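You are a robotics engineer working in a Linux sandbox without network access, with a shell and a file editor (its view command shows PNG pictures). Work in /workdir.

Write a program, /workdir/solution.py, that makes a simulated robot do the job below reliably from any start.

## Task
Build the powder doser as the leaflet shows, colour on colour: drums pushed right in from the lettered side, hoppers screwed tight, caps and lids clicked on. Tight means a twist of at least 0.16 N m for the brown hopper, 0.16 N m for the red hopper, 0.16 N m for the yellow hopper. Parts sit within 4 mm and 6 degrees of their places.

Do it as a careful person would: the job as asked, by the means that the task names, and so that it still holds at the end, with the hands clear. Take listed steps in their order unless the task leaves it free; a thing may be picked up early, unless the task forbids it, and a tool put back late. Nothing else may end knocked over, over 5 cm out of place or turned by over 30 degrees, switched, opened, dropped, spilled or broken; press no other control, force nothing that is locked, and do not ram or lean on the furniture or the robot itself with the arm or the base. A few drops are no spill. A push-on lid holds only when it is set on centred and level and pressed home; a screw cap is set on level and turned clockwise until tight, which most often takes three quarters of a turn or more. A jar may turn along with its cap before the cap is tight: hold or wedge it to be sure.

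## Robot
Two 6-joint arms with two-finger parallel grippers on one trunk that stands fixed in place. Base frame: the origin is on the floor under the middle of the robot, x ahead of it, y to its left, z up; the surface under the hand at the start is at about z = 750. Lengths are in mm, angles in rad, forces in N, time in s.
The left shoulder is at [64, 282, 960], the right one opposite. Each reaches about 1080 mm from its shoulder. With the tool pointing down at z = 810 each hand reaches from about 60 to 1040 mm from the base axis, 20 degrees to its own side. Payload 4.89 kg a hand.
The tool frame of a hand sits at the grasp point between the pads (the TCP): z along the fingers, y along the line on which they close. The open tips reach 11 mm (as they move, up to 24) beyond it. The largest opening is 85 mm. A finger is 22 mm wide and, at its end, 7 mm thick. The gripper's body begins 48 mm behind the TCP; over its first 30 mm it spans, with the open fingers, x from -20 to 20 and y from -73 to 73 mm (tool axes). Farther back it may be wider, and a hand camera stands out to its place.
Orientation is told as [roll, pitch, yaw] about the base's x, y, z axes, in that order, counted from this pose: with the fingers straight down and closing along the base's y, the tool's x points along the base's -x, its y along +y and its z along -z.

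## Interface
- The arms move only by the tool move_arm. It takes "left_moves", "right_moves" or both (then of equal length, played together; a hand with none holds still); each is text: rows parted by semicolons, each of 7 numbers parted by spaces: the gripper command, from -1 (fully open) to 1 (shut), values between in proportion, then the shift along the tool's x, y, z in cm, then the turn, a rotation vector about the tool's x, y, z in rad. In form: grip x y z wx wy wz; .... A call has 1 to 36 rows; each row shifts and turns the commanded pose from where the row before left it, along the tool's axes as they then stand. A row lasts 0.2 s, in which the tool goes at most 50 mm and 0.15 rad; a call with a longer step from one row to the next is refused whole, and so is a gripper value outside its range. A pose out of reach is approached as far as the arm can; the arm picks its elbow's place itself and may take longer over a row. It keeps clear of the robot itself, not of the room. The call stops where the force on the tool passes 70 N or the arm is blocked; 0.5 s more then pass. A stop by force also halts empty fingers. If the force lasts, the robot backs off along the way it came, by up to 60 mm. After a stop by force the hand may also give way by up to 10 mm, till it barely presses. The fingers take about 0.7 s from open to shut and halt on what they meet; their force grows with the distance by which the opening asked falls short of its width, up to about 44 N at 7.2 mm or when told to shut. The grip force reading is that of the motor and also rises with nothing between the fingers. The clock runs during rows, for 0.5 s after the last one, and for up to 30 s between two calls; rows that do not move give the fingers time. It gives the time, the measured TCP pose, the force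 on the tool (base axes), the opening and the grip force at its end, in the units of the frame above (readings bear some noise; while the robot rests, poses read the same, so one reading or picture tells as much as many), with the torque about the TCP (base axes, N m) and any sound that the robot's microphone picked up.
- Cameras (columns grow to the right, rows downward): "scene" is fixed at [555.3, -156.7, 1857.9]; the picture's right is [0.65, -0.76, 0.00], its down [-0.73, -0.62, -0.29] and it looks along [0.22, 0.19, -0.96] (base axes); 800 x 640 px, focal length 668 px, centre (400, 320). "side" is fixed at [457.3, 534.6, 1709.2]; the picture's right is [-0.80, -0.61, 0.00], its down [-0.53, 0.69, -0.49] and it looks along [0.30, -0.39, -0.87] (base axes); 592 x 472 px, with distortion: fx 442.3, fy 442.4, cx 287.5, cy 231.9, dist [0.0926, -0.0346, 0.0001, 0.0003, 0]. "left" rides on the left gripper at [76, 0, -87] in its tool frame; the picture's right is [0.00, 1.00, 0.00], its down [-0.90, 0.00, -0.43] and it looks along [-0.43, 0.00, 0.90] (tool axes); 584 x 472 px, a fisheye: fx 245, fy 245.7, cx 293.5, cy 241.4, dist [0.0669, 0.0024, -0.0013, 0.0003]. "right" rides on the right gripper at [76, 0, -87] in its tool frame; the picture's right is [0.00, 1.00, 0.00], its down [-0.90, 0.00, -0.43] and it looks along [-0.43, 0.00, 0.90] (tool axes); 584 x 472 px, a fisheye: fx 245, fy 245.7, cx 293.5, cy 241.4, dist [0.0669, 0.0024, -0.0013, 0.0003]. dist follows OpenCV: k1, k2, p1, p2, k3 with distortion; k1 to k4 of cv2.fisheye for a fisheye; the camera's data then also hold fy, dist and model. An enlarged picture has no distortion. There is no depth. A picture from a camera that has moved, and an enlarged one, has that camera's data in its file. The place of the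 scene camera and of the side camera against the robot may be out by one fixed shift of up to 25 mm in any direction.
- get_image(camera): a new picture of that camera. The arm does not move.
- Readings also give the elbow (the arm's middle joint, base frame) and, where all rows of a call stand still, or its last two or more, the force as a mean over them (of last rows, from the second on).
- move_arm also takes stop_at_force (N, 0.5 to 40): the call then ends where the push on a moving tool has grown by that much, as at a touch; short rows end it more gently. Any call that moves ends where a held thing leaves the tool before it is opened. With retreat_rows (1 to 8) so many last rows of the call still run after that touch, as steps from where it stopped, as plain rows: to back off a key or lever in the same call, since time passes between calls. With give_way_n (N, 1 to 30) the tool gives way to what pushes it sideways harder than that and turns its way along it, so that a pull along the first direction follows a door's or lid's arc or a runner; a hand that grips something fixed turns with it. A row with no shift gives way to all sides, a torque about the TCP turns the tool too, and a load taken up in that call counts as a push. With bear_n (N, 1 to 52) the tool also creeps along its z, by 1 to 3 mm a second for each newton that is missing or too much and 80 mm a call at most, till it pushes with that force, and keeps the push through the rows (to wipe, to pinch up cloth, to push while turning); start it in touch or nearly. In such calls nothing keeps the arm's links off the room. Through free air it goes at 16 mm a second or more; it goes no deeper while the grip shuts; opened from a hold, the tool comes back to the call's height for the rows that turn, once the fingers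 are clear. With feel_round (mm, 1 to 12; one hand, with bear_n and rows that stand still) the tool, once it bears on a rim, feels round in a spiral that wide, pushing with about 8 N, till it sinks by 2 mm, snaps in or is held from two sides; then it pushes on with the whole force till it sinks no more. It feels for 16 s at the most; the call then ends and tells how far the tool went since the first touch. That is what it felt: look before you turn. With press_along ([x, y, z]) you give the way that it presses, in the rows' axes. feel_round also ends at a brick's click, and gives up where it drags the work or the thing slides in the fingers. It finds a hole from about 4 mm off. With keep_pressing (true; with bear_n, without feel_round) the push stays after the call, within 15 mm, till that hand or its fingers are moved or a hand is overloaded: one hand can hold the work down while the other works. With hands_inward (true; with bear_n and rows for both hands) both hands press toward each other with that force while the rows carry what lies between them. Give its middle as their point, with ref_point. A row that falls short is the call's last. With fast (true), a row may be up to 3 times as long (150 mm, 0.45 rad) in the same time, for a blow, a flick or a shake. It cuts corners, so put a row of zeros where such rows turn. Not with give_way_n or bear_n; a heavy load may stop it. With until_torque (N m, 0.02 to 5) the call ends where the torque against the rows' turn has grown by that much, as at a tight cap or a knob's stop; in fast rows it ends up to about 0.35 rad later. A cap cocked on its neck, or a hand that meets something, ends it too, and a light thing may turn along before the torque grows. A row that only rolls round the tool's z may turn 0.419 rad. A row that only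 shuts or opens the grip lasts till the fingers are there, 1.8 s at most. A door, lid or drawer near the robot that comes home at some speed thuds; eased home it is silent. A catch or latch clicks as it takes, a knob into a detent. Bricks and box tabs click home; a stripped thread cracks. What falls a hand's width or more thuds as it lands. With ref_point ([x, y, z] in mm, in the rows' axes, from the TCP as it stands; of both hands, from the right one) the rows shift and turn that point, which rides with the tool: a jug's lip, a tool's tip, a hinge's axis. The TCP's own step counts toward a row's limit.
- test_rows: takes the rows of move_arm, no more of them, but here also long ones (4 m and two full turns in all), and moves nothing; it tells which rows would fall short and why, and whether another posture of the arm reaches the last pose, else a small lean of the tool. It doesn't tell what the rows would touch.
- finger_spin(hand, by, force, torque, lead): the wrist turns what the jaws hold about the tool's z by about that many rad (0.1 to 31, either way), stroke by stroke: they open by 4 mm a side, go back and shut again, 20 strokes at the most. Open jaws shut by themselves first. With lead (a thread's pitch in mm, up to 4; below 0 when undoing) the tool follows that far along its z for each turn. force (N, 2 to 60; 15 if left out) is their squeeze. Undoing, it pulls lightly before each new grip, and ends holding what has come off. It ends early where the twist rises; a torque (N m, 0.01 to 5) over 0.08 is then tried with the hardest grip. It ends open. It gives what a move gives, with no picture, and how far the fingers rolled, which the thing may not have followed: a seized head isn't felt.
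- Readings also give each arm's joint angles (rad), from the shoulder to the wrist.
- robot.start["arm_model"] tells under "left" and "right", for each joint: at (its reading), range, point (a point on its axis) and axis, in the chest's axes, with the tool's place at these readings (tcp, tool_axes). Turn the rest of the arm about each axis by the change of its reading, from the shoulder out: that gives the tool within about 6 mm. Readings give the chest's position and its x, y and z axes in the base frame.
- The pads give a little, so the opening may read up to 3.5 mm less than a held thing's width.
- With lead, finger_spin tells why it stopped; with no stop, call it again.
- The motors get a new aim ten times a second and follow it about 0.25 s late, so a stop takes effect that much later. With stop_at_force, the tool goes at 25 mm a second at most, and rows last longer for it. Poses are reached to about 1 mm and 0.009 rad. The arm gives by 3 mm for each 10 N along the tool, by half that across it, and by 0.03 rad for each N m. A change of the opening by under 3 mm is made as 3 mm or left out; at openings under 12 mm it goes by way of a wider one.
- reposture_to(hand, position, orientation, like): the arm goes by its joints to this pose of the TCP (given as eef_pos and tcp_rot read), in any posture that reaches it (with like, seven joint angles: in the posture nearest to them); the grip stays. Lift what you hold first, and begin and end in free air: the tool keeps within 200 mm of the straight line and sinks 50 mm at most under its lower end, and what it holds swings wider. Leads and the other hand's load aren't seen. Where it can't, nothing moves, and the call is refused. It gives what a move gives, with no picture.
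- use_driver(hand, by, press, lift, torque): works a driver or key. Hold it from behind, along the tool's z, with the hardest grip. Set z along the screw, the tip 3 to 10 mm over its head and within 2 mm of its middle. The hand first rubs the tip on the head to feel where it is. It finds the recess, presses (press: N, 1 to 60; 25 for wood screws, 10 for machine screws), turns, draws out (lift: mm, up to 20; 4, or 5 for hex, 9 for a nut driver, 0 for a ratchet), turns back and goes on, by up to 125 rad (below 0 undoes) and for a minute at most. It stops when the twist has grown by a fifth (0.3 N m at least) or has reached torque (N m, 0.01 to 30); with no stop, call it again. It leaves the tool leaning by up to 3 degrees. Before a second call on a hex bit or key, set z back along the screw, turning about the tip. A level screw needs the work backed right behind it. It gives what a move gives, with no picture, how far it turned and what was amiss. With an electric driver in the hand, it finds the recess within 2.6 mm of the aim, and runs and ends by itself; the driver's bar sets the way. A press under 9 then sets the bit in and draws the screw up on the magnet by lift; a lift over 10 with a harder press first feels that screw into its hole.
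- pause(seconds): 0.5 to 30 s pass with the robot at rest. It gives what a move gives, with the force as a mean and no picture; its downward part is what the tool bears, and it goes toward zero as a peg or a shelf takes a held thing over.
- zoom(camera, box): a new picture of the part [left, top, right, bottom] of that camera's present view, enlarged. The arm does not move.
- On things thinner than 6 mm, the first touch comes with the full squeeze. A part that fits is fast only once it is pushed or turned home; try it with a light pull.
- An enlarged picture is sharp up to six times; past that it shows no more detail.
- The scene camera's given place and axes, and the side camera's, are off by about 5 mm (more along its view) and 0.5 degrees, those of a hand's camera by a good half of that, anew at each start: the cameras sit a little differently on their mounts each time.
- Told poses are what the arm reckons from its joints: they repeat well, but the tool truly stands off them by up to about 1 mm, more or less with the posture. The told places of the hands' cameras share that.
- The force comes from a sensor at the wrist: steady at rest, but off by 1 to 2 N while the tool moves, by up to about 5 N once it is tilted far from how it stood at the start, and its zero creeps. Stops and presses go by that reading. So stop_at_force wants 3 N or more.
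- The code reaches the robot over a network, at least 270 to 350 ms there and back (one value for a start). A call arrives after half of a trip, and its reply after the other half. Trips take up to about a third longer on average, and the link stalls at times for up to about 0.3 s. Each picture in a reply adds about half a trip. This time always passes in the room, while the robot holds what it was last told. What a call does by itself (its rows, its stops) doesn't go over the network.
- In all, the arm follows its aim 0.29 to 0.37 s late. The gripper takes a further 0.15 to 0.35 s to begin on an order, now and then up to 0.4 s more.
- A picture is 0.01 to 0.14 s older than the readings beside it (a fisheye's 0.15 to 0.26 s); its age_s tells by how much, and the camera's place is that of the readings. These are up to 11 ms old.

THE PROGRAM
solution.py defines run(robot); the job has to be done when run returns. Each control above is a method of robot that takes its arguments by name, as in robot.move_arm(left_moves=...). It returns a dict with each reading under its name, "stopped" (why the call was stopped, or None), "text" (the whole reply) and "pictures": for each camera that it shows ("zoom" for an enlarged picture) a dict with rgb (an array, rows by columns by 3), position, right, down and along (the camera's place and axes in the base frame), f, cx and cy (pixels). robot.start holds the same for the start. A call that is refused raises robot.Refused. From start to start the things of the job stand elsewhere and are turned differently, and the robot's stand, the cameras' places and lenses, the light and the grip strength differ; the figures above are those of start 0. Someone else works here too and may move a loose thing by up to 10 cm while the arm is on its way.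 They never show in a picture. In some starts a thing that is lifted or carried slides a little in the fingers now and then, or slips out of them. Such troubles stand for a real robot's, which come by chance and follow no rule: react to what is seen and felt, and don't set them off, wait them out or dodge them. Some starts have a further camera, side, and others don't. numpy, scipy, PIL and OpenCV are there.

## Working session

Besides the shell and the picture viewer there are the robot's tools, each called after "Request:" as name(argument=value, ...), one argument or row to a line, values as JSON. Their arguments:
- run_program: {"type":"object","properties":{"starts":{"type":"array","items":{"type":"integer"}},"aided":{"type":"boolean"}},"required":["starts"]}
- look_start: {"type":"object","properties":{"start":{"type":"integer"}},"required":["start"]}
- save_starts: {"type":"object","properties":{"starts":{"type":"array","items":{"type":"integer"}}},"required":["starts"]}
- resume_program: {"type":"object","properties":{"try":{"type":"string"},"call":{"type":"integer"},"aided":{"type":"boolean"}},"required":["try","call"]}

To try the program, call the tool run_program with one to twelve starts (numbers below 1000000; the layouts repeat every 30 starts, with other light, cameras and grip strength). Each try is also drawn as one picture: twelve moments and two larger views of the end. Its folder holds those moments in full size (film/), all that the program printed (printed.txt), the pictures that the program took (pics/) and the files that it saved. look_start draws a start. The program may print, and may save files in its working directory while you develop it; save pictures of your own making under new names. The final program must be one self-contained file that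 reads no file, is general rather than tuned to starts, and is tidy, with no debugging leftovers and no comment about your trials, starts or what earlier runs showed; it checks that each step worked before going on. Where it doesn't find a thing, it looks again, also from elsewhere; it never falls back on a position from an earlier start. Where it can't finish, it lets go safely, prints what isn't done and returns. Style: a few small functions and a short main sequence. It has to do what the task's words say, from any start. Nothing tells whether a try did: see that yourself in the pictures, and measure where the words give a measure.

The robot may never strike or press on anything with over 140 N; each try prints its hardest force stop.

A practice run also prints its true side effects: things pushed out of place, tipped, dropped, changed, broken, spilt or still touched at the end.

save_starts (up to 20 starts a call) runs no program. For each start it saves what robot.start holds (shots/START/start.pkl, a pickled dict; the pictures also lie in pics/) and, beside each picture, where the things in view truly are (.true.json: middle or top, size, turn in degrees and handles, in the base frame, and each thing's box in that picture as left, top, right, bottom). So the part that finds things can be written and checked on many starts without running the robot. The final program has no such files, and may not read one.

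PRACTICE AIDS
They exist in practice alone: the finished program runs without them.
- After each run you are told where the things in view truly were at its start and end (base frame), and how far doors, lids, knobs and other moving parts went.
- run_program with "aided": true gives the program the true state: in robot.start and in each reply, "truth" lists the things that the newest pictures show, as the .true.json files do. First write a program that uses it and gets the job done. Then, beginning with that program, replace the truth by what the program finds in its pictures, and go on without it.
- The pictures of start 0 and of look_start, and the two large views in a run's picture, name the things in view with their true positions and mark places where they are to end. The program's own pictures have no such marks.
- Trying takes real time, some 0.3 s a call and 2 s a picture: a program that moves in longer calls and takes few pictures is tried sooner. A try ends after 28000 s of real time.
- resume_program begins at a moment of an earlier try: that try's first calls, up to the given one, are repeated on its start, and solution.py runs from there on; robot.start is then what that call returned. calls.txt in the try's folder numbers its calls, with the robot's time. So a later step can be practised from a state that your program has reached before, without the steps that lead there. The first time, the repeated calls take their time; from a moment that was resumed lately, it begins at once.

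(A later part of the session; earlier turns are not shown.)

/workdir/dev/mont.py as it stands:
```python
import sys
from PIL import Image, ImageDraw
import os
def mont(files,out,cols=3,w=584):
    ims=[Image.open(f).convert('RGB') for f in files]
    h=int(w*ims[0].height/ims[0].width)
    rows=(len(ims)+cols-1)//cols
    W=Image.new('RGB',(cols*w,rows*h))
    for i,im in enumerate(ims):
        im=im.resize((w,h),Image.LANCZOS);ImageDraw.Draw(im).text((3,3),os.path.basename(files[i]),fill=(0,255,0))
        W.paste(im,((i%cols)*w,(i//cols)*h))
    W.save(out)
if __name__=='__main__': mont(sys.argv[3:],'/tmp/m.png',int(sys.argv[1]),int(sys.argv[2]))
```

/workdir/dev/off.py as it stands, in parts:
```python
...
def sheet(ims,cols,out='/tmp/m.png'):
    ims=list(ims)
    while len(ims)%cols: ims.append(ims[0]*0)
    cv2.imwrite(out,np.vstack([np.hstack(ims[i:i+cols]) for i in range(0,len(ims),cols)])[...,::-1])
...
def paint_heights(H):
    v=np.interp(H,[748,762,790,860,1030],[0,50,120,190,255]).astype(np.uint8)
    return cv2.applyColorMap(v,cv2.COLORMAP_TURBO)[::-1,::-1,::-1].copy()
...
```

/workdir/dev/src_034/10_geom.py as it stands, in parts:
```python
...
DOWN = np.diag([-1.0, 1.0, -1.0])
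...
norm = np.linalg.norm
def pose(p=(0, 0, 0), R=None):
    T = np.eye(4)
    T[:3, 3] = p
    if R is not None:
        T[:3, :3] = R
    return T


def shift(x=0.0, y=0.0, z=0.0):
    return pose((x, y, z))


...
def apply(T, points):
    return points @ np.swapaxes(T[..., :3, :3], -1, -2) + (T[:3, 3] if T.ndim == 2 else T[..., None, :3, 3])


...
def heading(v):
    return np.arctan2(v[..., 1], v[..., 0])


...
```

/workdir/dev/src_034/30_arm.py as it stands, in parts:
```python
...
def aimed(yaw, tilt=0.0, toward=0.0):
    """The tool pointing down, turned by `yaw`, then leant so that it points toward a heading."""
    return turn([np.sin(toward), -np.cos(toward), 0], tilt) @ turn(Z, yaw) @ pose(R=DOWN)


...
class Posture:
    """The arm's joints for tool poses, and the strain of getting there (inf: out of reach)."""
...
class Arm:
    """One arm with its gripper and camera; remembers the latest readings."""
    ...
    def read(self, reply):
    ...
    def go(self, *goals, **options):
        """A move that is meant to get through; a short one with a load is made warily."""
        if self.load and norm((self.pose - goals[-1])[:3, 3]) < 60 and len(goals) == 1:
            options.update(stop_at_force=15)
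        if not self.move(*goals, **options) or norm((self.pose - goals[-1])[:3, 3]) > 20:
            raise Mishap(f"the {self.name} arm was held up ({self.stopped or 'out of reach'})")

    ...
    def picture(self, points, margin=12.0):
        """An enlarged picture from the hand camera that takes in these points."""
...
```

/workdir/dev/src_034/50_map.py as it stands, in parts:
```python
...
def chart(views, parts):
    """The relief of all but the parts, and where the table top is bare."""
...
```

```bash
cd /workdir; awk '$1>=740 && $1<=1000' runs/034_start11/log.txt | cut -c1-220
```

```text
   740 c351 p120 STEP advance red housing 0.0 wall 1082 cpu 107
   755 c356 p122   refit bridge True r0.75 n640 moved [0.8 0.2 0.7] 0.1 true-err [ 1.1 -0.5 -0.5]
   763 c358 p123   refit bridge True r0.78 n845 moved [-0.2  0.   0.5] 0.1 true-err [ 1.  -0.5 -0.1]
   770 c360 p124   refit bridge True r0.79 n1013 moved [-0.   0.   0.2] 0.0 true-err [ 1.  -0.5  0.1]
   770 c360 p124   examine red housing r0.69 n4 [726.  102.5 851.3] [  -0.2    0.  -177. ] moved 314.1 true-err [ 1.  -0.5  0.3]
   770 c360 p124   cost plan 0.3
   779 c362 p125   refit red housing True r0.78 n374 moved [-0.   0.  -0.1] 0.2 true-err [ 1.  -0.5  0.2]
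   786 c365 p125   clasp left red housing gap 44.1/43.6 lean 0.01 [726.1 102.4 882.4] F [ 0.5  0.8 -1.3]
   791 c367 p125   lifted [ 0. -0. 49.]
   791 c368 p126   in hand red housing r0.68  slid [-1.1  0.3  1.4] [-0.  -0.6  0.1] true-err [ 0.   0.  -1.1]
   791 c368 p126   cost join 0.0
   791 c368 p126   outlook [0. 0. 0.] lean 0.01
   798 c370 p127   in hand red housing r0.65  slid [-1.5 -0.8 -0.3] [-0.1 -0.2 -0. ] true-err [ 1.6 -0.5 -0.5]
   798 c370 p127   refit bridge True r0.81 n659 moved [-0.4  0.2 -0.2] 0.1 true-err [ 0.5 -0.3 -0.1]
   802 c372 p128   in hand red housing r0.65  slid [-0.1 -0.1 -0.2] [-0.1  0.3  0. ] true-err [ 1.9 -0.2 -0.7]
   802 c372 p128   refit bridge True r0.72 n1222 moved [ 0.2 -0.1  0. ] 0.0 true-err [ 0.8 -0.4 -0. ]
   808 c374 p128   feel join False short [-0.  -0.1  1.6] F [-0.8  0.5  3.3] lean 0.01 [-1.42  0.14  0.13]
   813 c376 p128 STEP advance red housing 0.0 wall 1155 cpu 114
   819 c380 p130   refit bridge True r0.83 n474 moved [-1.5 -0.1  0.1] 0.0 true-err [ 1.3 -0.5  0.1]
   819 c380 p130   examine red housing r0.71 n2 [724.8 102.2 851.3] [-0.1 -0.2  3. ] moved 1.3 true-err [ 0.7 -0.7  0.3]
   819 c380 p130   seat red housing out/aside/angle [-0.73  0.47  0.27] fast True
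   819 c380 p130 STEP advance brown housing 85.0 wall 1161 cpu 115
   830 c384 p132   examine brown housing r0.71 n2 [931.8 485.2 764. ] [-0.2 -0.1  1.3] moved 1.2 true-err [ 0.8 -0.7  0. ]
   830 c384 p132   cost plan 0.3
   835 c386 p133   refit brown housing True r0.78 n374 moved [ 0.4 -0.1 -0.1] 0.0 true-err [ 1.2 -0.8 -0.1]
   843 c389 p133   clasp left brown housing gap 44.5/43.6 lean 0.00 [932.4 484.7 800.2] F [ 0.1  0.2 -0.9]
   847 c391 p133   lifted [ 1. -0. 42.]
   847 c392 p134   in hand brown housing r0.69  slid [ 0.1 -0.3  0.2] [-0.1 -0.7  0.1] true-err [ 1.2 -0.7 -0. ]
   847 c392 p134   cost join 0.0
   847 c392 p134   outlook [0. 0. 0.] lean 0.01
   852 c394 p135   in hand brown housing r0.68  slid [-0.2 -0.   0.3] [-0.1  0.   0.1] true-err [ 1.8 -0.5 -1. ]
   852 c394 p135   refit bridge True r0.82 n342 moved [-0.  -0.3 -0.1] 0.0 true-err [ 1.3 -0.8 -0. ]
   855 c396 p136   in hand brown housing r0.67  slid [-0.4 -0.  -0.2] [-0.1  0.2  0.1] true-err [ 2.  -0.2 -0.4]
   855 c396 p136   refit bridge True r0.81 n627 moved [ 0.1  0.1 -0.1] 0.0 true-err [ 1.4 -0.7 -0.1]
   862 c400 p136   feel join True short [ 0.5  0.1 14.6] F [ 0.1  0.6 -1.8] lean 0.01 [11.65  0.57  0.34]
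   881 c401 p136      move_arm {'bear_n': 10, 'feel_round': 3, 'press_along': [-0.004530972172483315, 0.008604094458370244, 0.9999527188071055]} None the left tool went since the first touch: [1.6, -1.0, -0.3]
   881 c401 p136   wriggle [-1.96  1.68  0.88]
   885 c403 p136 STEP advance brown housing 85.0 wall 1268 cpu 117
   892 c407 p138   refit bridge True r0.75 n376 moved [ 0.4 -0.2  0.1] 0.1 true-err [ 0.8 -0.9 -0. ]
   892 c407 p138   examine brown housing r0.73 n2 [720.3 186.6 851. ] [-0.2 -0.1  3.5] moved 1.5 true-err [ 1.3 -0.3  0. ]
   892 c407 p138   seat brown housing out/aside/angle [-0.96  0.5   0.32] fast True
   892 c407 p138 STEP advance yellow housing -85.0 wall 1275 cpu 118
   906 c412 p140   examine yellow housing r0.63 n2 [616.8 -21.3 763.3] [   0.6   -0.3 -106.3] moved 1.1 true-err [ 0.7 -1.1 -0.7]
   906 c412 p140   cost plan 0.4
   910 c414 p141   refit yellow housing True r0.74 n310 moved [-0.3  0.2 -0.1] 0.1 true-err [ 0.5 -0.9 -0.8]
   918 c417 p141   clasp right yellow housing gap 44.1/43.6 lean 0.01 [615.8 -21.1 793.6] F [ 0.3 -0.9  4.6]
   922 c419 p141   lifted [ 0.  0. 41.]
   922 c420 p142   in hand yellow housing r0.59  slid [-1.5 -0.4  0.6] [-0.1 -0.8 -0. ] true-err [ 1.2 -0.9 -1.3]
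   922 c420 p142   cost join 0.1
   922 c420 p142   outlook [ 0.  0. 70.] lean 0.01
   928 c422 p143   in hand yellow housing r0.56  slid [ 2.  -0.1  0.3] [0.  0.9 0. ] true-err [ 0.5  0.2 -1.3]
   928 c422 p143   refit bridge True r0.82 n286 moved [ 0.1 -0.8 -0. ] 0.2 true-err [ 0.9 -1.7 -0.1]
   933 c425 p144   in hand yellow housing r0.56  slid [-0.2  0.   0.4] [ 0.1 -0.1 -0. ] true-err [-0.2 -0.2 -2. ]
   933 c425 p144   refit bridge True r0.78 n440 moved [-0.1  0.1 -0.1] 0.1 true-err [ 0.8 -1.6 -0.2]
   940 c427 p144   feel join False short [-0.1  0.1  0.4] F [0.1 0.  0.8] lean 0.00 [-2.64  0.13  0.23]
   944 c429 p144 STEP advance yellow housing -85.0 wall 1344 cpu 122
   958 c434 p146   refit bridge True r0.81 n371 moved [0.4 1.  0. ] 0.0 true-err [ 1.1  0.4 -0.2]
   958 c434 p146   examine yellow housing r0.68 n2 [730.3  16.9 851.3] [-0.1  0.4  3.9] moved 2.2 true-err [ 0.4 -0.1  0.3]
   958 c434 p146   seat yellow housing out/aside/angle [-0.56  0.6   0.6 ] fast True
   958 c434 p146 STEP advance drum 0.0 wall 1357 cpu 123
   974 c439 p148   examine drum r0.73 n2 [ 575.9 -150.   761.7] [ 0.1  4.8 98.5] moved 0.9 true-err [ 0.4 -0.8 -1.2]
   974 c439 p148   cost plan 1.1
   982 c441 p149   refit drum True r0.72 n201 moved [-0.2 -0.  -0. ] 0.0 true-err [ 0.2 -0.8 -1.2]
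   990 c445 p149   clasp right drum gap 25.1/26.4 lean 0.08 [ 576.3 -158.8  778.9] F [ 0.5 -0.4  2. ]
   994 c447 p149   lifted [ 0.  0. 41.]
   994 c448 p150   in hand drum r0.64  slid [-0.5 -0.4  0.3] [-0.  -0.4  0. ] true-err [-0.  -0.3 -1.1]
   994 c448 p150   cost join 1.0
   994 c448 p150   outlook [75.  0. 70.] lean 0.00
```

```bash
cd /workdir; export OMP_NUM_THREADS=1; cat dev/v_chart.py; python dev/v_chart.py 034_start11 1000 500 200 p; ls runs/034_start11 runs/034_start11/film; cat runs/034_start11/printed.txt | tail -30
```

```text
# usage: v_chart.py RUN x y half  -> /tmp/m.png (up = +x, left = +y)
exec(open('/workdir/dev/off.py').read())
run=sys.argv[1];x,y,h=map(float,sys.argv[2:5]);G=np.load(f'/workdir/runs/{run}/chart.npz')['ground']
P=[(KINDS[n],T) for n,c,T in pickle.load(open(f'/workdir/runs/{run}/parts.pkl','rb')) if T is not None]
H=Relief.of(np.vstack([apply(T,k.solid.hull) for k,T in P])).heights
(i,k),(j,l)=Relief.cells(np.array([[x-h,y-h],[x+h,y+h]]))
ims=[cv2.resize(paint_heights(A[i:k,j:l]),(600,600),interpolation=cv2.INTER_NEAREST) for A in (G,np.maximum(G,H))]
sheet(ims,2)
if len(sys.argv)>5:
    st=int(h/20)
    for r in G[i:k:st,j:l:st][::-1,::-1]: print(' '.join('%3d'%(v-750) for v in r))
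  0   0   0   0   0   0   0   0   0   0   0   0   0   0   0   0   0   0   0   0
  0   0   0   0   0   0   0   0   0   0   0   0   0   0   0   0   0   0   0   0
  0   0   0   0   0   0   0   0   0   0   0   0   0   0   0   0   0   0 280 280
  0   0   0   0   0   0   0   0   0   0   0   0   0   0   0   0   0   0 280 280
  0   0   0   0   0   0  10  10   0   0   0   0   0   0   0   0 280 280 280 280
  0   0   0   0   0   0   0   0   0   0   0   0   0   0   0   0 280 280 280 280
  0   0   0   0   0   0   0   0   0  50   0   0   0   0   0   0 280 251 269 273
  0   0   0   0   0   0   0   0   0   0   0   0   0   0   0   0 280 211 229 233
  0   0   0   0   0   0   0  70  75   0   0   0   0   0   0   0 250 171 189 193
  0   0   0   0   0   0   0   0   0   0   0   0   0   0   0   0 210 131 149 155
  0   0   0   0   0   0   0   0   0   0   0   0   0   0   0   0 190  95  95 113
  0   0   0   0   0   0   0   0   0   0   0   0   0   0   0   0   0   0  65  80
  0   0   0   0   0   0   0   0   0   0   0   0   0   0   0   0   0   0  35   0
  0   0   0   0   0   0   0   0   0   0   0   0   0   0   0   0   0   0   0   0
  0   0   0   0   0   0   0   0   0   0   0   0   0   0   0   0   0   0   0   0
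  0   0   0   0   0   0   0  10  10  10  10  10  10  10  10  10  10  10  10  10
  0   0   0   0   0   0   0  10  10  10  10  10  10  10  10  10  10  10  10  10
  0   0   0  35   0   0  10  10  10  10  10  10  10  10  10  10  10  10  10  10
  0   0   0  45   0   0  10  10  10  10  10  10  10  10  10  10  10  10  10  10
  0   0  45  45  30   0   0  10  10  10  10  10  10  10  10  10  10  10  10  10
runs/034_start11:
calls.txt
chart.npz
film
film.png
fits.pkl
log.txt
parts.pkl
pics
printed.txt
solution.py

runs/034_start11/film:
00_0s.png
01_43s.png
02_108s.png
03_207s.png
04_329s.png
05_505s.png
06_779s.png
07_982s.png
08_1216s.png
09_1498s.png
10_1949s.png
11_2327s.png
Mishap: the brown hopper slipped out of the fingers
The doser is built.
```

```bash
cd /workdir; python dev/mont.py 2 800 runs/034_start11/film/00_0s.png runs/034_start11/film/05_505s.png runs/034_start11/film/06_779s.png runs/034_start11/film/07_982s.png; python - <<'E'
import json,glob
for f in sorted(glob.glob('/workdir/shots/11/pics/*.true.json'))[:1]:
    d=json.load(open(f))
    for t in (d if isinstance(d,list) else d.get('things',d)): print(t)
E
```

```text
{'name': 'doser plinth', 'centre': [724.0, 103.0, 758.0], 'size': [330.0, 110.0, 16.0], 'yaw': -87.0, 'tilt': 0, 'foot_top_z': [750.0, 766.0], 'box': [103, 232, 276, 300]}
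{'name': 'doser bridge', 'centre': [871.0, 100.0, 758.0], 'size': [324.0, 56.0, 16.0], 'yaw': -89.0, 'tilt': 0, 'foot_top_z': [750.0, 766.0], 'box': [128, 307, 274, 342]}
{'name': 'beech upright', 'centre': [855.0, 315.0, 813.0], 'size': [16.0, 54.0, 106.0], 'yaw': -90.0, 'tilt': 0, 'foot_top_z': [760.0, 865.0], 'box': [296, 318, 305, 370]}
{'name': 'beech upright', 'centre': [863.0, -110.0, 813.0], 'size': [16.0, 54.0, 106.0], 'yaw': -90.0, 'tilt': 0, 'foot_top_z': [760.0, 865.0], 'box': [83, 305, 125, 356]}
{'name': 'portion cup', 'centre': [590.0, 189.0, 768.0], 'size': [53.0, 53.0, 36.0], 'yaw': 57.0, 'tilt': 0, 'foot_top_z': [750.0, 786.0], 'box': [195, 176, 234, 215]}
{'name': 'brown valve housing', 'centre': [931.0, 486.0, 779.0], 'size': [44.0, 44.0, 58.0], 'yaw': -89.0, 'tilt': 0, 'foot_top_z': [750.0, 808.0], 'box': [364, 339, 390, 369]}
{'name': 'dosing drum', 'centre': [656.0, 410.0, 776.0], 'size': [26.0, 53.0, 26.0], 'yaw': -90.0, 'tilt': 0, 'foot_top_z': [763.0, 789.0], 'box': [354, 217, 373, 253]}
{'name': 'portion cup', 'centre': [622.0, 589.0, 768.0], 'size': [53.0, 53.0, 36.0], 'yaw': -148.0, 'tilt': 0, 'foot_top_z': [750.0, 786.0], 'box': [445, 201, 480, 235]}
{'name': 'red valve housing', 'centre': [555.0, -273.0, 779.0], 'size': [44.0, 44.0, 58.0], 'yaw': -79.0, 'tilt': 0, 'foot_top_z': [750.0, 808.0], 'box': [2, 177, 34, 210]}
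{'name': 'dosing drum', 'centre': [574.0, -139.0, 762.0], 'size': [26.0, 53.0, 26.0], 'yaw': 8.0, 'tilt': 5, 'foot_top_z': [747.0, 777.0], 'box': [50, 186, 75, 205]}
{'name': 'portion cup', 'centre': [630.0, -388.0, 768.0], 'size': [53.0, 53.0, 36.0], 'yaw': 45.0, 'tilt': 0, 'foot_top_z': [750.0, 786.0], 'box': [-3, 215, 19, 239]}
{'name': 'yellow valve housing', 'centre': [616.0, -20.0, 779.0], 'size': [44.0, 44.0, 58.0], 'yaw': 164.0, 'tilt': 0, 'foot_top_z': [750.0, 808.0], 'box': [87, 198, 122, 235]}
{'name': 'dosing drum', 'centre': [664.0, -240.0, 776.0], 'size': [26.0, 53.0, 26.0], 'yaw': -90.0, 'tilt': 0, 'foot_top_z': [763.0, 789.0], 'box': [33, 226, 50, 253]}
{'name': 'black locking cap', 'centre': [887.0, 419.0, 768.0], 'size': [22.0, 22.0, 17.0], 'yaw': 20.0, 'tilt': 0, 'foot_top_z': [760.0, 777.0], 'box': [343, 331, 356, 344]}
{'name': 'black locking cap', 'centre': [789.0, -188.0, 768.0], 'size': [22.0, 22.0, 17.0], 'yaw': -150.0, 'tilt': 0, 'foot_top_z': [760.0, 777.0], 'box': [73, 282, 86, 295]}
{'name': 'brown hopper', 'centre': [829.0, 565.0, 778.0], 'size': [56.0, 56.0, 78.0], 'yaw': 111.0, 'tilt': 90, 'foot_top_z': [739.0, 817.0], 'box': [409, 293, 441, 336]}
```

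View /tmp/m.png

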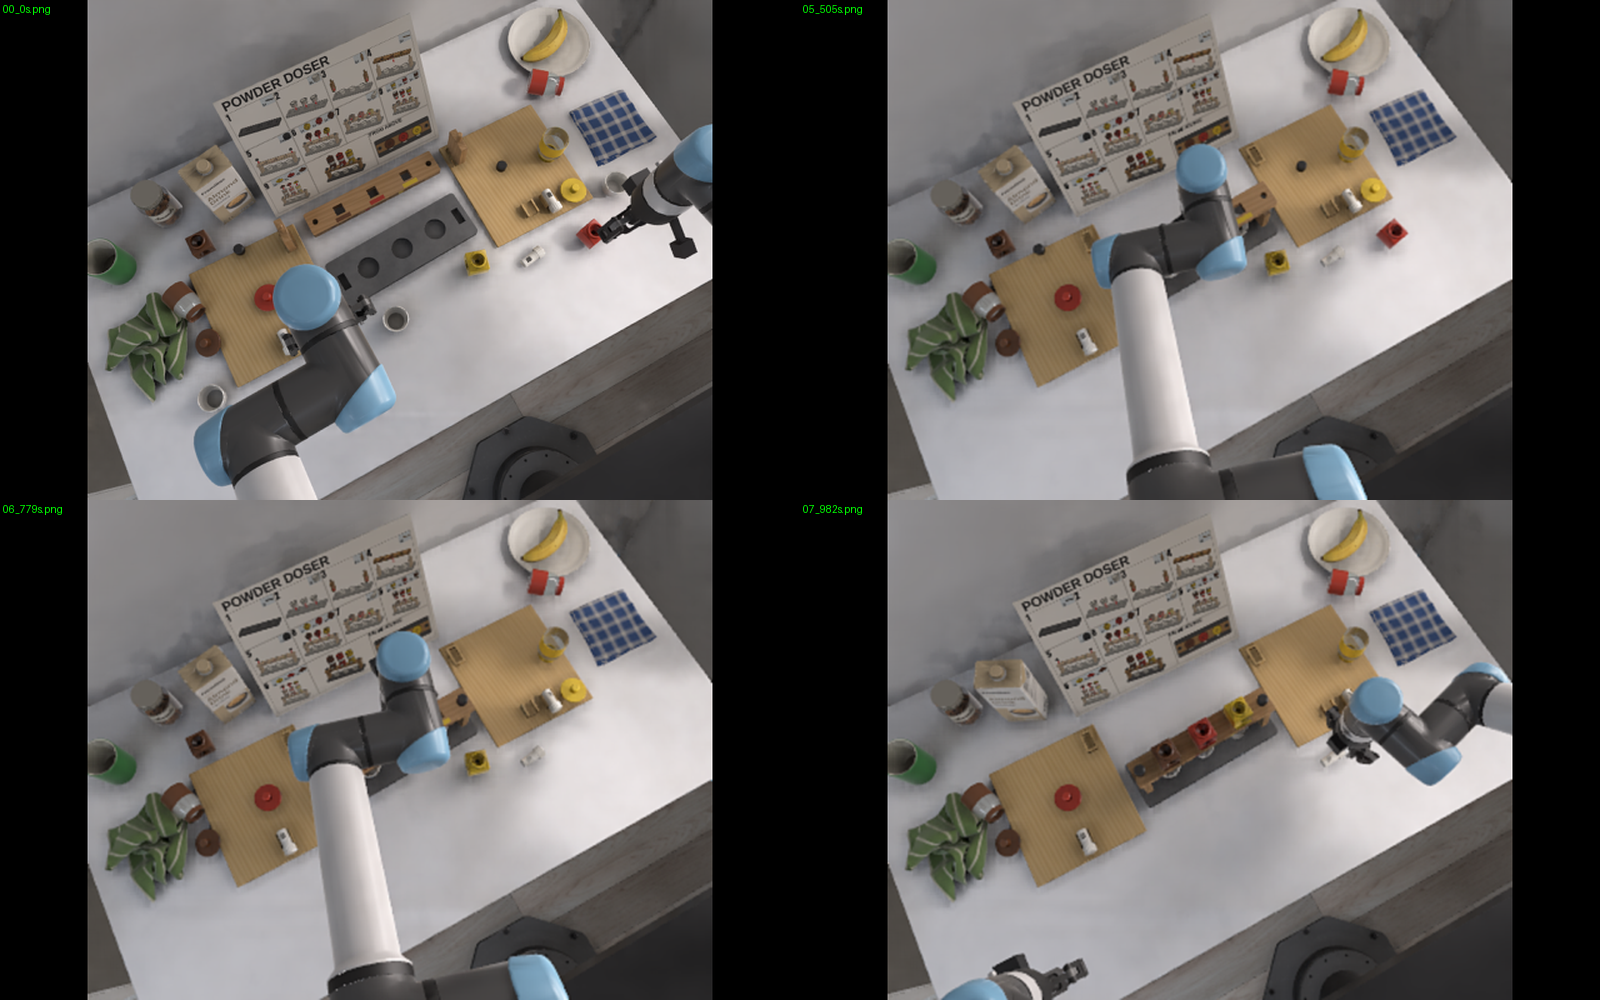

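```bash
cd /workdir; export OMP_NUM_THREADS=1; cat dev/off.py; cat dev/pics.py; python dev/pics.py 034_start11 4 400 8 9 10 11 12 13 14 15 130 131 132 133
```

```text
import glob,json,os,sys,time,pickle
_t=time.time()
for f in sorted(glob.glob('/workdir/dev/src/[1-8]*.py')): exec(compile(open(f).read(),f,'exec'))
cv2.setNumThreads(1)
np.set_printoptions(suppress=True,linewidth=170,precision=2)
def loadpic(path):
    j=json.load(open(path.replace('.png','.json')));j['rgb']=cv2.imread(path)[...,::-1].copy();return j
def show(T): return '%s %s'%(T[:3,3].round(2),np.degrees(Rotation.from_matrix(T[:3,:3]).as_euler('xyz')).round(1))
class FakeRobot:
    def __init__(s,start): s.start=pickle.load(open(f'/workdir/shots/{start}/start.pkl','rb'))
def truths(start):
    out={}
    for f in glob.glob(f'/workdir/shots/{start}/pics/*.true.json'):
        for t in json.load(open(f))['things']: out[t['name'],tuple(t['centre'])]=t
    return list(out.values())
def survey_data(start,run='023'):
    r=FakeRobot(start);arms=[Arm(r,n) for n in ('left','right')]
    fs=sorted(glob.glob(f'/workdir/runs/{run}_start{start}/pics/*zoom.png'));assert len(fs)==42
    views=[View(loadpic(f),arms[i//21].camera,85) for i,f in enumerate(fs)]
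    return arms,views[:16]+views[21:37],[views[16:21],views[37:42]]
def overlay(items,views,out='/tmp/m.png',cols=3,size=584,around=None,pad=50):
    ims=[]
    for v in views:
        im=np.clip(v.image/(v.white*v.camera.cast)*200,0,255).astype(np.uint8);im[v.free==0]//=2
        A=np.array([[size/im.shape[1],0,0],[0,size/im.shape[1],0]])
        if around is not None:
            c=v.project(around);k=size/2/(pad*v.f/(apply(inv(v.pose),around)[2]));A=np.array([[k,0,size/2-k*c[0]],[0,k,size/2-k*c[1]]])
        im=cv2.warpAffine(im,A,(size,size),flags=cv2.INTER_CUBIC)
        for M,T in items:
            p,t=M.seen_edges(apply(inv(T),v.eye))
            for u in v.project(apply(T,p))@A[:,:2].T+A[:,2]:
                if np.abs(u).max()<5000: cv2.circle(im,tuple(np.rint(u*8).astype(int)),6,(0,255,0),-1,cv2.LINE_AA,3)
        ims.append(im)
    if out is None: return ims
    sheet(ims,cols,out)
def sheet(ims,cols,out='/tmp/m.png'):
    ims=list(ims)
    while len(ims)%cols: ims.append(ims[0]*0)
    cv2.imwrite(out,np.vstack([np.hstack(ims[i:i+cols]) for i in range(0,len(ims),cols)])[...,::-1])
STARTS=[0,1,2,4,8,9,12,13,14,19]
def set_cast(arms,sv):
    for a in arms:
        c=np.vstack([v.image[::8,::8].reshape(-1,3)/v.white for v in sv if v.camera is a.camera]);c=c[c.min(1)>.6]
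        a.camera.cast=np.median(c/c.max(1,keepdims=True),0)
def ready(s):
    arms,sv,cal=survey_data(s);fx=pickle.load(open('/workdir/dev/fixes.pkl','rb'))
    for a in arms: a.camera.fix=fx[s,a.name]
    set_cast(arms,sv);return arms,sv,cal
KN={'plinth':PLINTH,'bridge':BRIDGE,'upright':POST,'cup':CUP,'housing':HOUSING,'drum':DRUM,'cap':CAP,'hopper':HOPPER}
def kind_of(t): return [k for n,k in KN.items() if n in t['name']][0]
def true_pose(t):
    k=kind_of(t);yaw=np.radians(t['yaw']+90);return pose(t['centre'])@turn(Z,yaw)@pose(-k.solid.middle)
def paint_heights(H):
    v=np.interp(H,[748,762,790,860,1030],[0,50,120,190,255]).astype(np.uint8)
    return cv2.applyColorMap(v,cv2.COLORMAP_TURBO)[::-1,::-1,::-1].copy()
KINDS={k.name:k for k in (PLINTH,BRIDGE,POST,CUP,CAP,HOUSING,DRUM,HOPPER,LID)}
def found_parts(s):
    parts=[]
    for n,c,cnt,f in pickle.load(open(f'/workdir/dev/found/found{s}.pkl','rb')):
        for r,T in f[:cnt]: p=Part(KINDS[n],c);p.pose=T;parts.append(p)
    return parts
def records(run):
    out=[]
    with open(f'/workdir/runs/{run}/fits.pkl','rb') as f:
        while True:
            try: out.append(pickle.load(f))
            except Exception: return out
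def zooms(run): return sorted(glob.glob(f'/workdir/runs/{run}/pics/*zoom.png'),key=lambda p:int(os.path.basename(p).split('_')[0]))
def rec_views(run,rec):
    fs=zooms(run);vs=[]
    for i,fix,cast,told,gap,scr in rec[4]:
        c=Camera(told);c.fix,c.cast=fix,cast
        v=View(loadpic(fs[i]),c,gap);v.screens=[(KINDS[n].solid,U) for n,U in scr];v.index=i;vs.append(v)
    return vs
def rec_of(run,pic,tag=None,kind=None):
    return [r for r in records(run) if r[4] and r[4][-1][0]==pic-1 and tag in (None,r[0]) and kind in (None,r[1])][0]
def run_survey(run):
    cams={}
    fs=zooms(run)
    for r in records(run):
        for i,fix,cast,told,gap,scr in r[4]:
            c=Camera(told);c.fix,c.cast=fix,cast;cams.setdefault(tuple(fix.ravel().round(5)),(c,[]))[1].append(json.load(open(fs[i].replace('.png','.json')))['position'][1])
    cams=[c for c,y in sorted(cams.values(),key=lambda p:-np.mean(p[1]))]
    return [View(loadpic(f),cams[min(i//16,len(cams)-1)],85) for i,f in enumerate(fs[:32])]
import sys,glob,os
sys.path.insert(0,'/workdir/dev')
from mont import mont
run=sys.argv[1];cols=int(sys.argv[2]);w=int(sys.argv[3])
fs=sorted(glob.glob(f'/workdir/runs/{run}/pics/*zoom.png'),key=lambda p:int(os.path.basename(p).split('_')[0]))
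mont([fs[int(i)] for i in sys.argv[4:]],'/tmp/m.png',cols,w)
```

View /tmp/m.png

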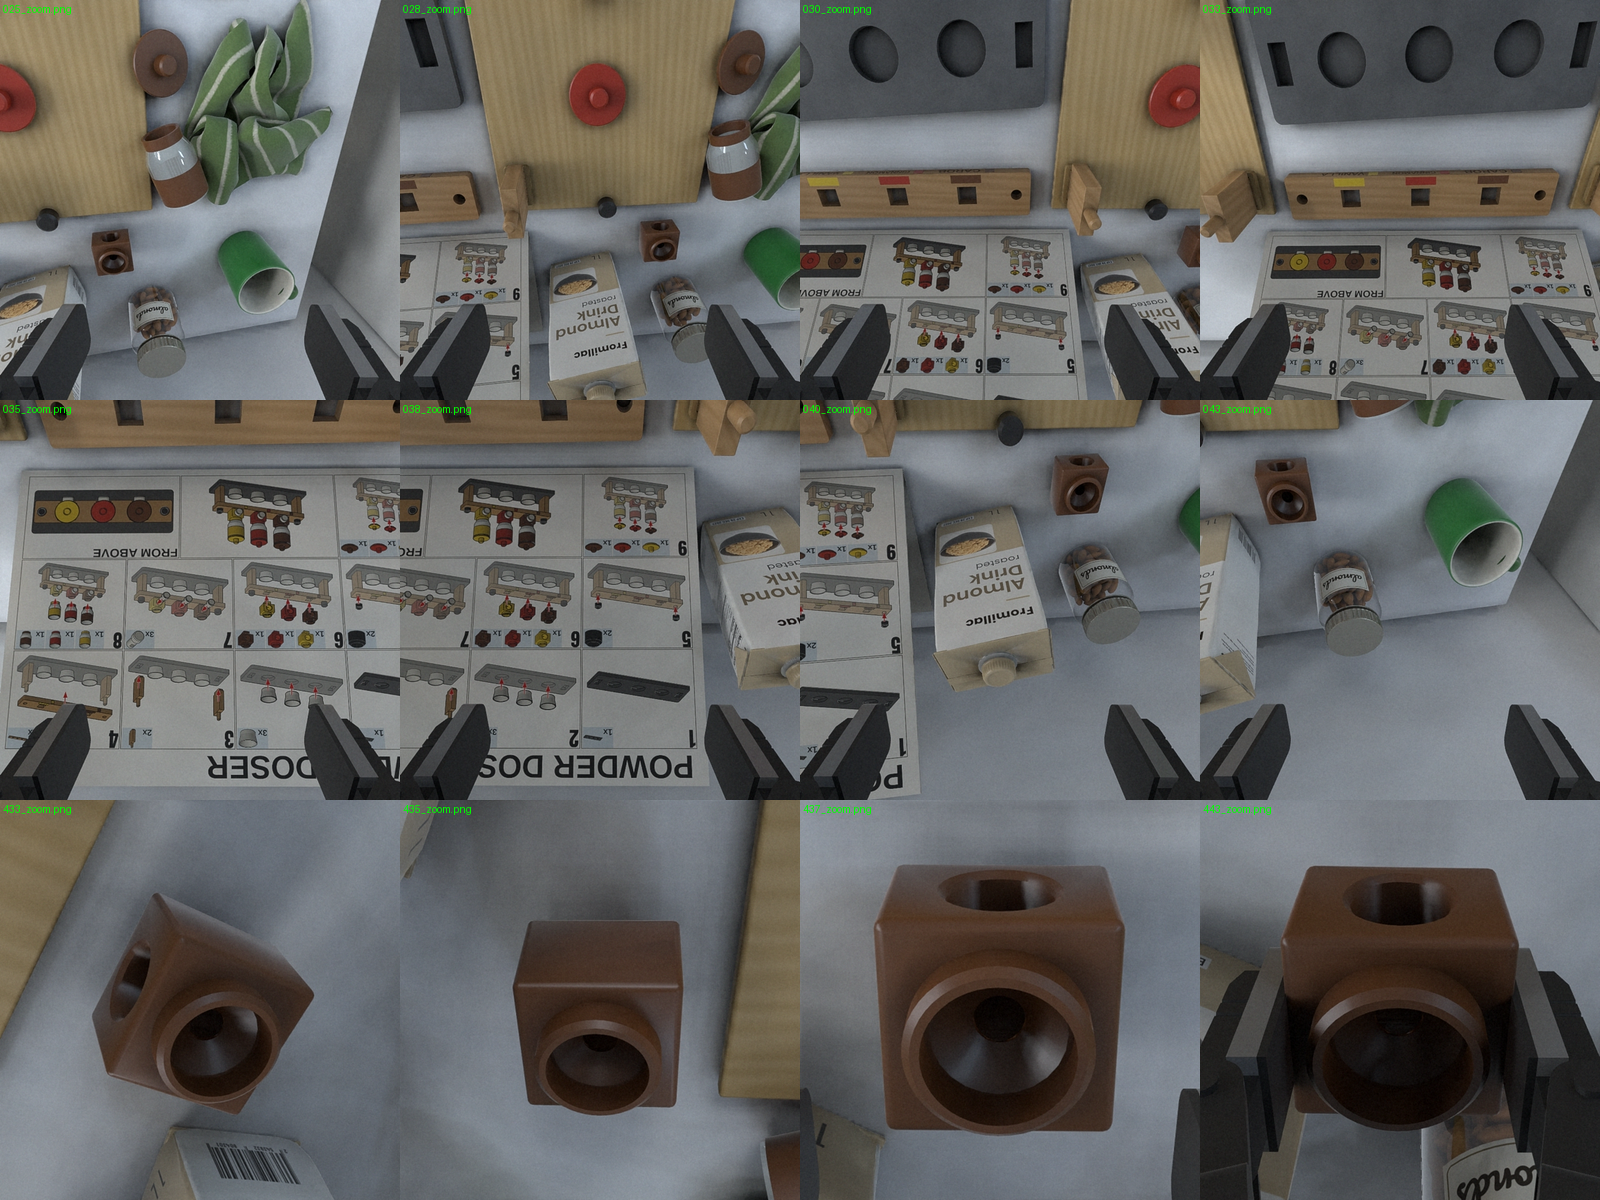

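```bash
cd /workdir; python - <<'E'
import cv2,json,glob,numpy as np
ims=[]
for s in range(20):
    f=sorted(glob.glob(f'shots/{s}/pics/*scene.png'))[0];j=json.load(open(f.replace('.png','.json')));im=cv2.imread(f)
    R=np.array([j['right'],j['down'],j['along']]);p=np.array(j['position']);K=np.array([[j['f'],0,j['cx']],[0,j['f'],j['cy']],[0,0,1]])
    c=3.2;pl=np.array([[0,-c,1300],[-c,0,820],[0,0,750]])-np.c_[np.zeros((3,2)),p]
    o=cv2.warpPerspective(im,K@R@pl,(500,260),flags=cv2.INTER_LINEAR|cv2.WARP_INVERSE_MAP)
    cv2.putText(o,str(s),(4,16),0,.6,(0,255,0),2);ims.append(o)
cv2.imwrite('/tmp/m.png',np.vstack([np.hstack(ims[i:i+4]) for i in range(0,20,4)]))
E
```

```text
(no output)
```

View /tmp/m.png

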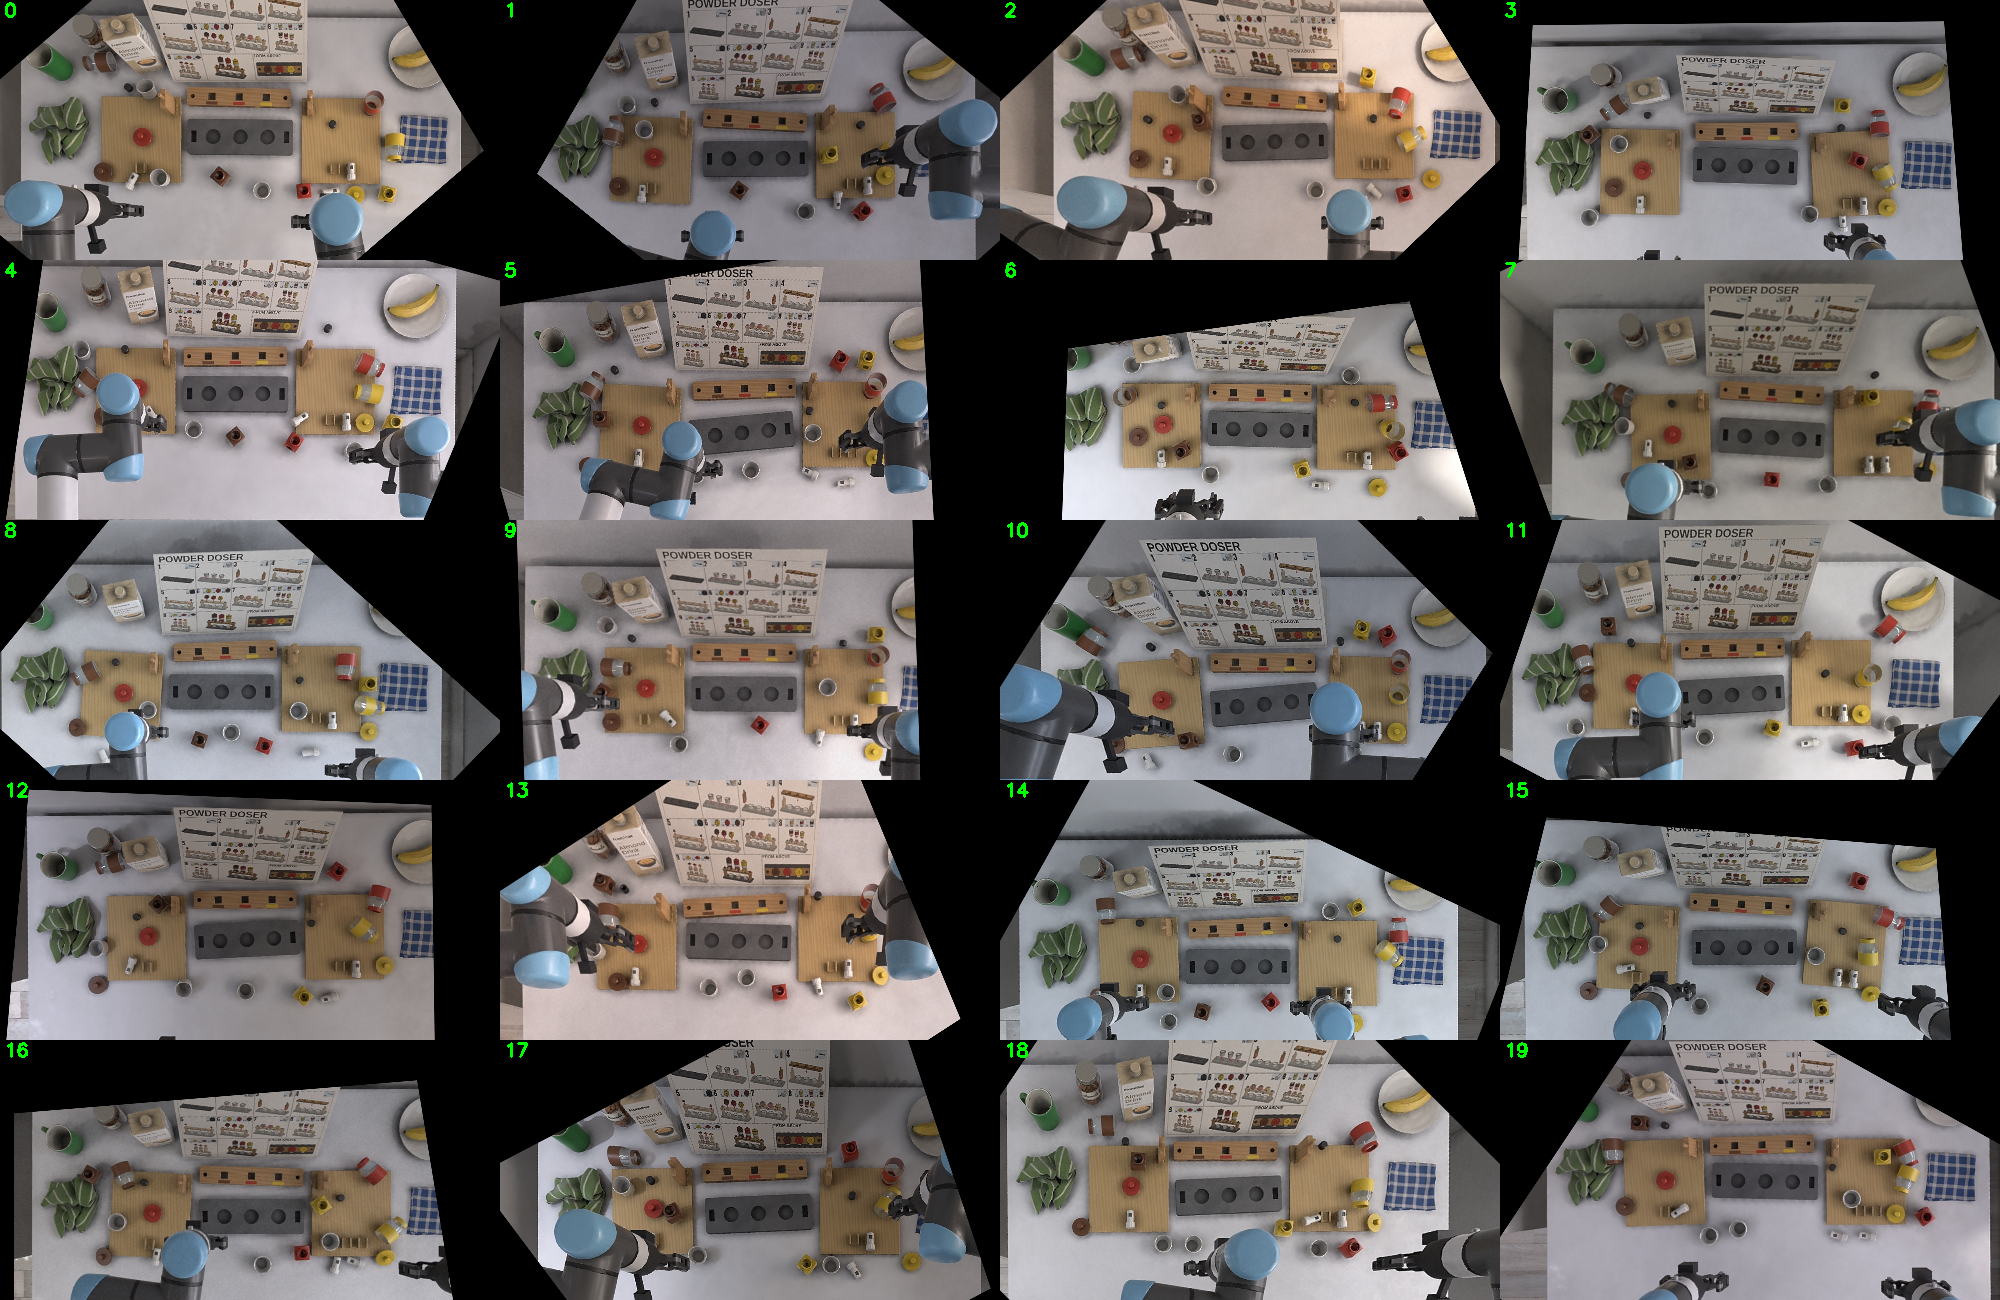

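```bash
cd /workdir; export OMP_NUM_THREADS=1
python - <<'E'
exec(open('/workdir/dev/off.py').read())
ims=[]
for s in range(20):
    d=sorted(glob.glob(f'/workdir/runs/03[34]_start{s}/chart.npz'))
    if not d: ims.append(np.zeros((200,400,3),np.uint8));continue
    G=np.load(d[-1])['ground'];o=cv2.resize(paint_heights(G[100:525]),(400,200),interpolation=cv2.INTER_NEAREST)
    cv2.putText(o,str(s),(4,16),0,.6,(255,255,255),2);ims.append(o)
sheet(ims,4)
E
```

```text
(no output)
```

View /tmp/m.png

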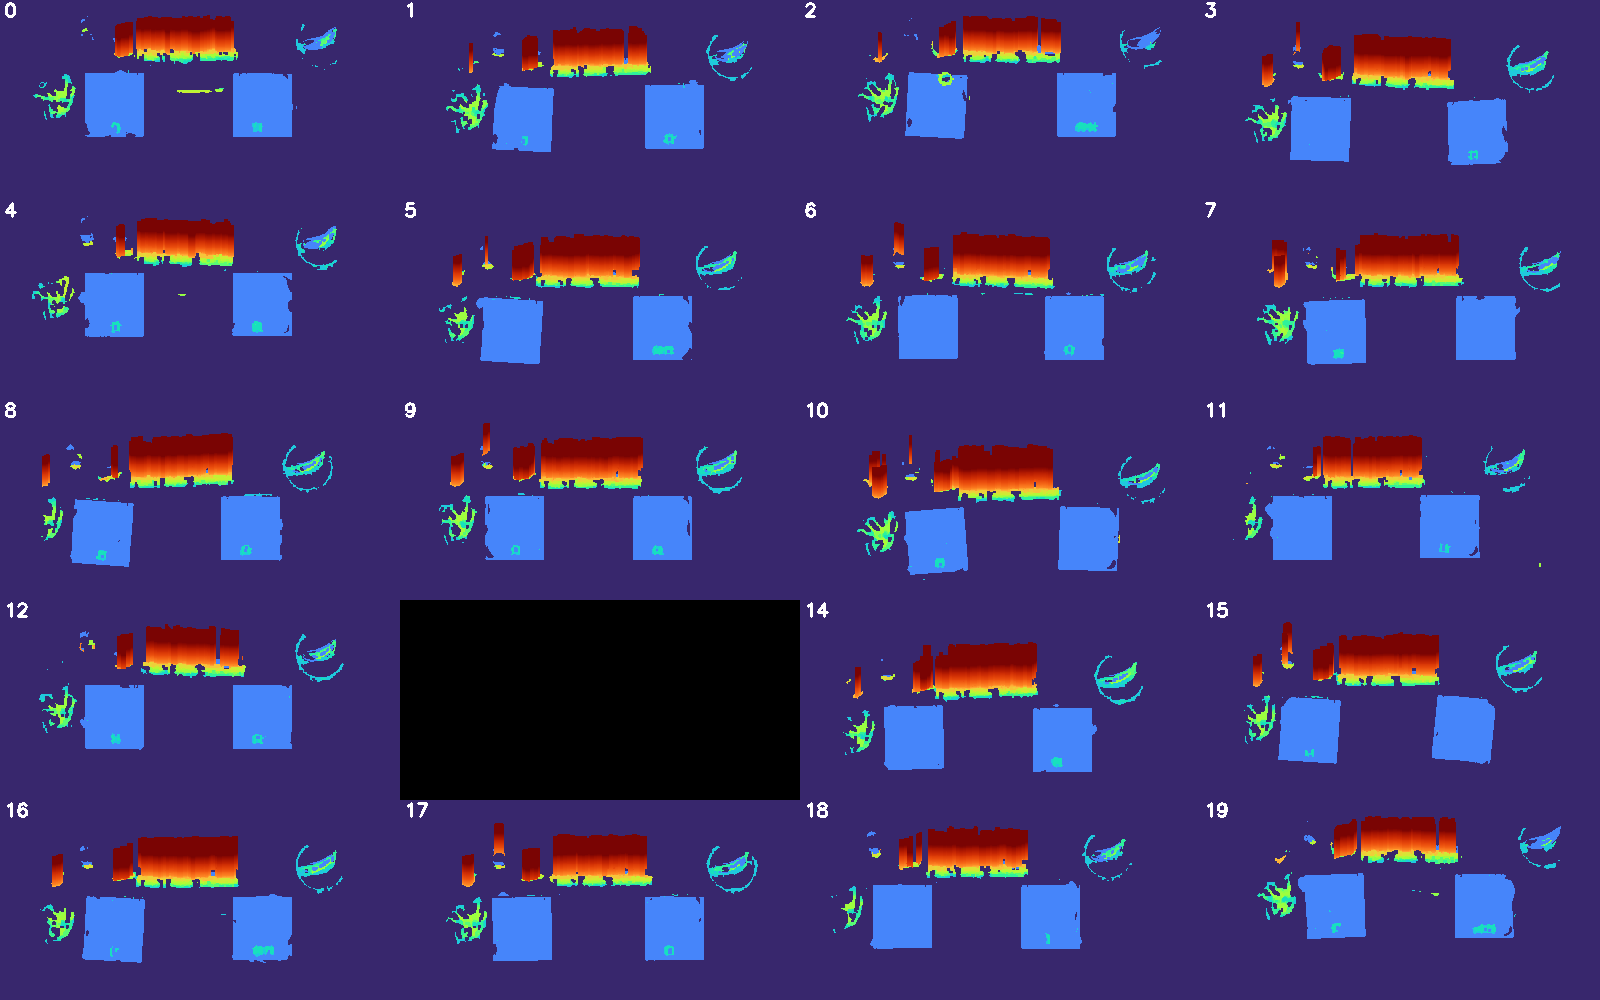

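```bash
cd /workdir; cat dev/x_head.py; cat > dev/x_dense.py <<'E'
def run(robot):
    arm = Arm(robot, "left"); o = Arm(robot, "right")
    arm.go(pose(arm.pose[:3, 3] * [1, 1, 0] + 1050 * Z, DOWN))
    o.go(pose(o.pose[:3, 3] * [1, 1, 0] + 1050 * Z, DOWN), o.rest)
    ys = list(range(525, 70, -50))
    for x, z, forward in ((800, 1050, .3), (830, 1100, .4), (900, 1050, .45)):
        for y in ys:
            tilt = np.array([forward, max(y - 225, 0) / 1200])
            arm.go(shift(x, y, z) @ aimed(0, norm(tilt), heading(tilt)))
            arm.picture(apply(arm.pose @ arm.camera.mount, 100 * np.array([(.58, .42, 1), (-.58, -.74, 1)])), 0)
        ys.reverse()
E
cat dev/src/10_geom.py dev/src/20_solids.py dev/src/30_arm.py dev/src/40_vision.py dev/x_dense.py > solution.py; python -c "
exec(open('solution.py').read())
for x,z,f in ((800, 1050, .3), (830, 1100, .4), (900, 1050, .45)):
    print([round(float(Posture(1,shift(x,y,z)@aimed(0,np.hypot(f,max(y-225,0)/1200),np.arctan2(max(y-225,0)/1200,f))).strain),2) for y in range(525,70,-50)])
"
```

```text
np.set_printoptions(suppress=True, linewidth=200, precision=2)
class A(Arm):
    def __init__(s, robot, name, opening=0):
        s.robot, s.name, s.side = robot, name, 1 if name == "left" else -1
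        s.load = None; s.opening = opening; s.snaps = 0
        s.read(robot.pause(seconds=0.5))
    def read(s, r):
        s.text = r["text"]; s.t = r["time_s"]; s.reply = r; Arm.read(s, r)
    def odd(s): return " | ".join(l for l in s.text.split("\n") if l.strip() and not l.startswith(("left", "right", "time_s", "chest", "truth", "stops so")))[:300]
[0.0, 0.0, 0.0, 0.0, 0.0, 0.0, 0.0, 0.0, 0.0, 0.0]
[0.0, 0.0, 0.0, 0.0, 0.0, 0.0, 0.0, 0.0, 0.0, 0.0]
[0.0, 0.0, 0.0, 0.0, 0.0, 0.0, 0.0, 0.0, 0.0, 0.0]
```

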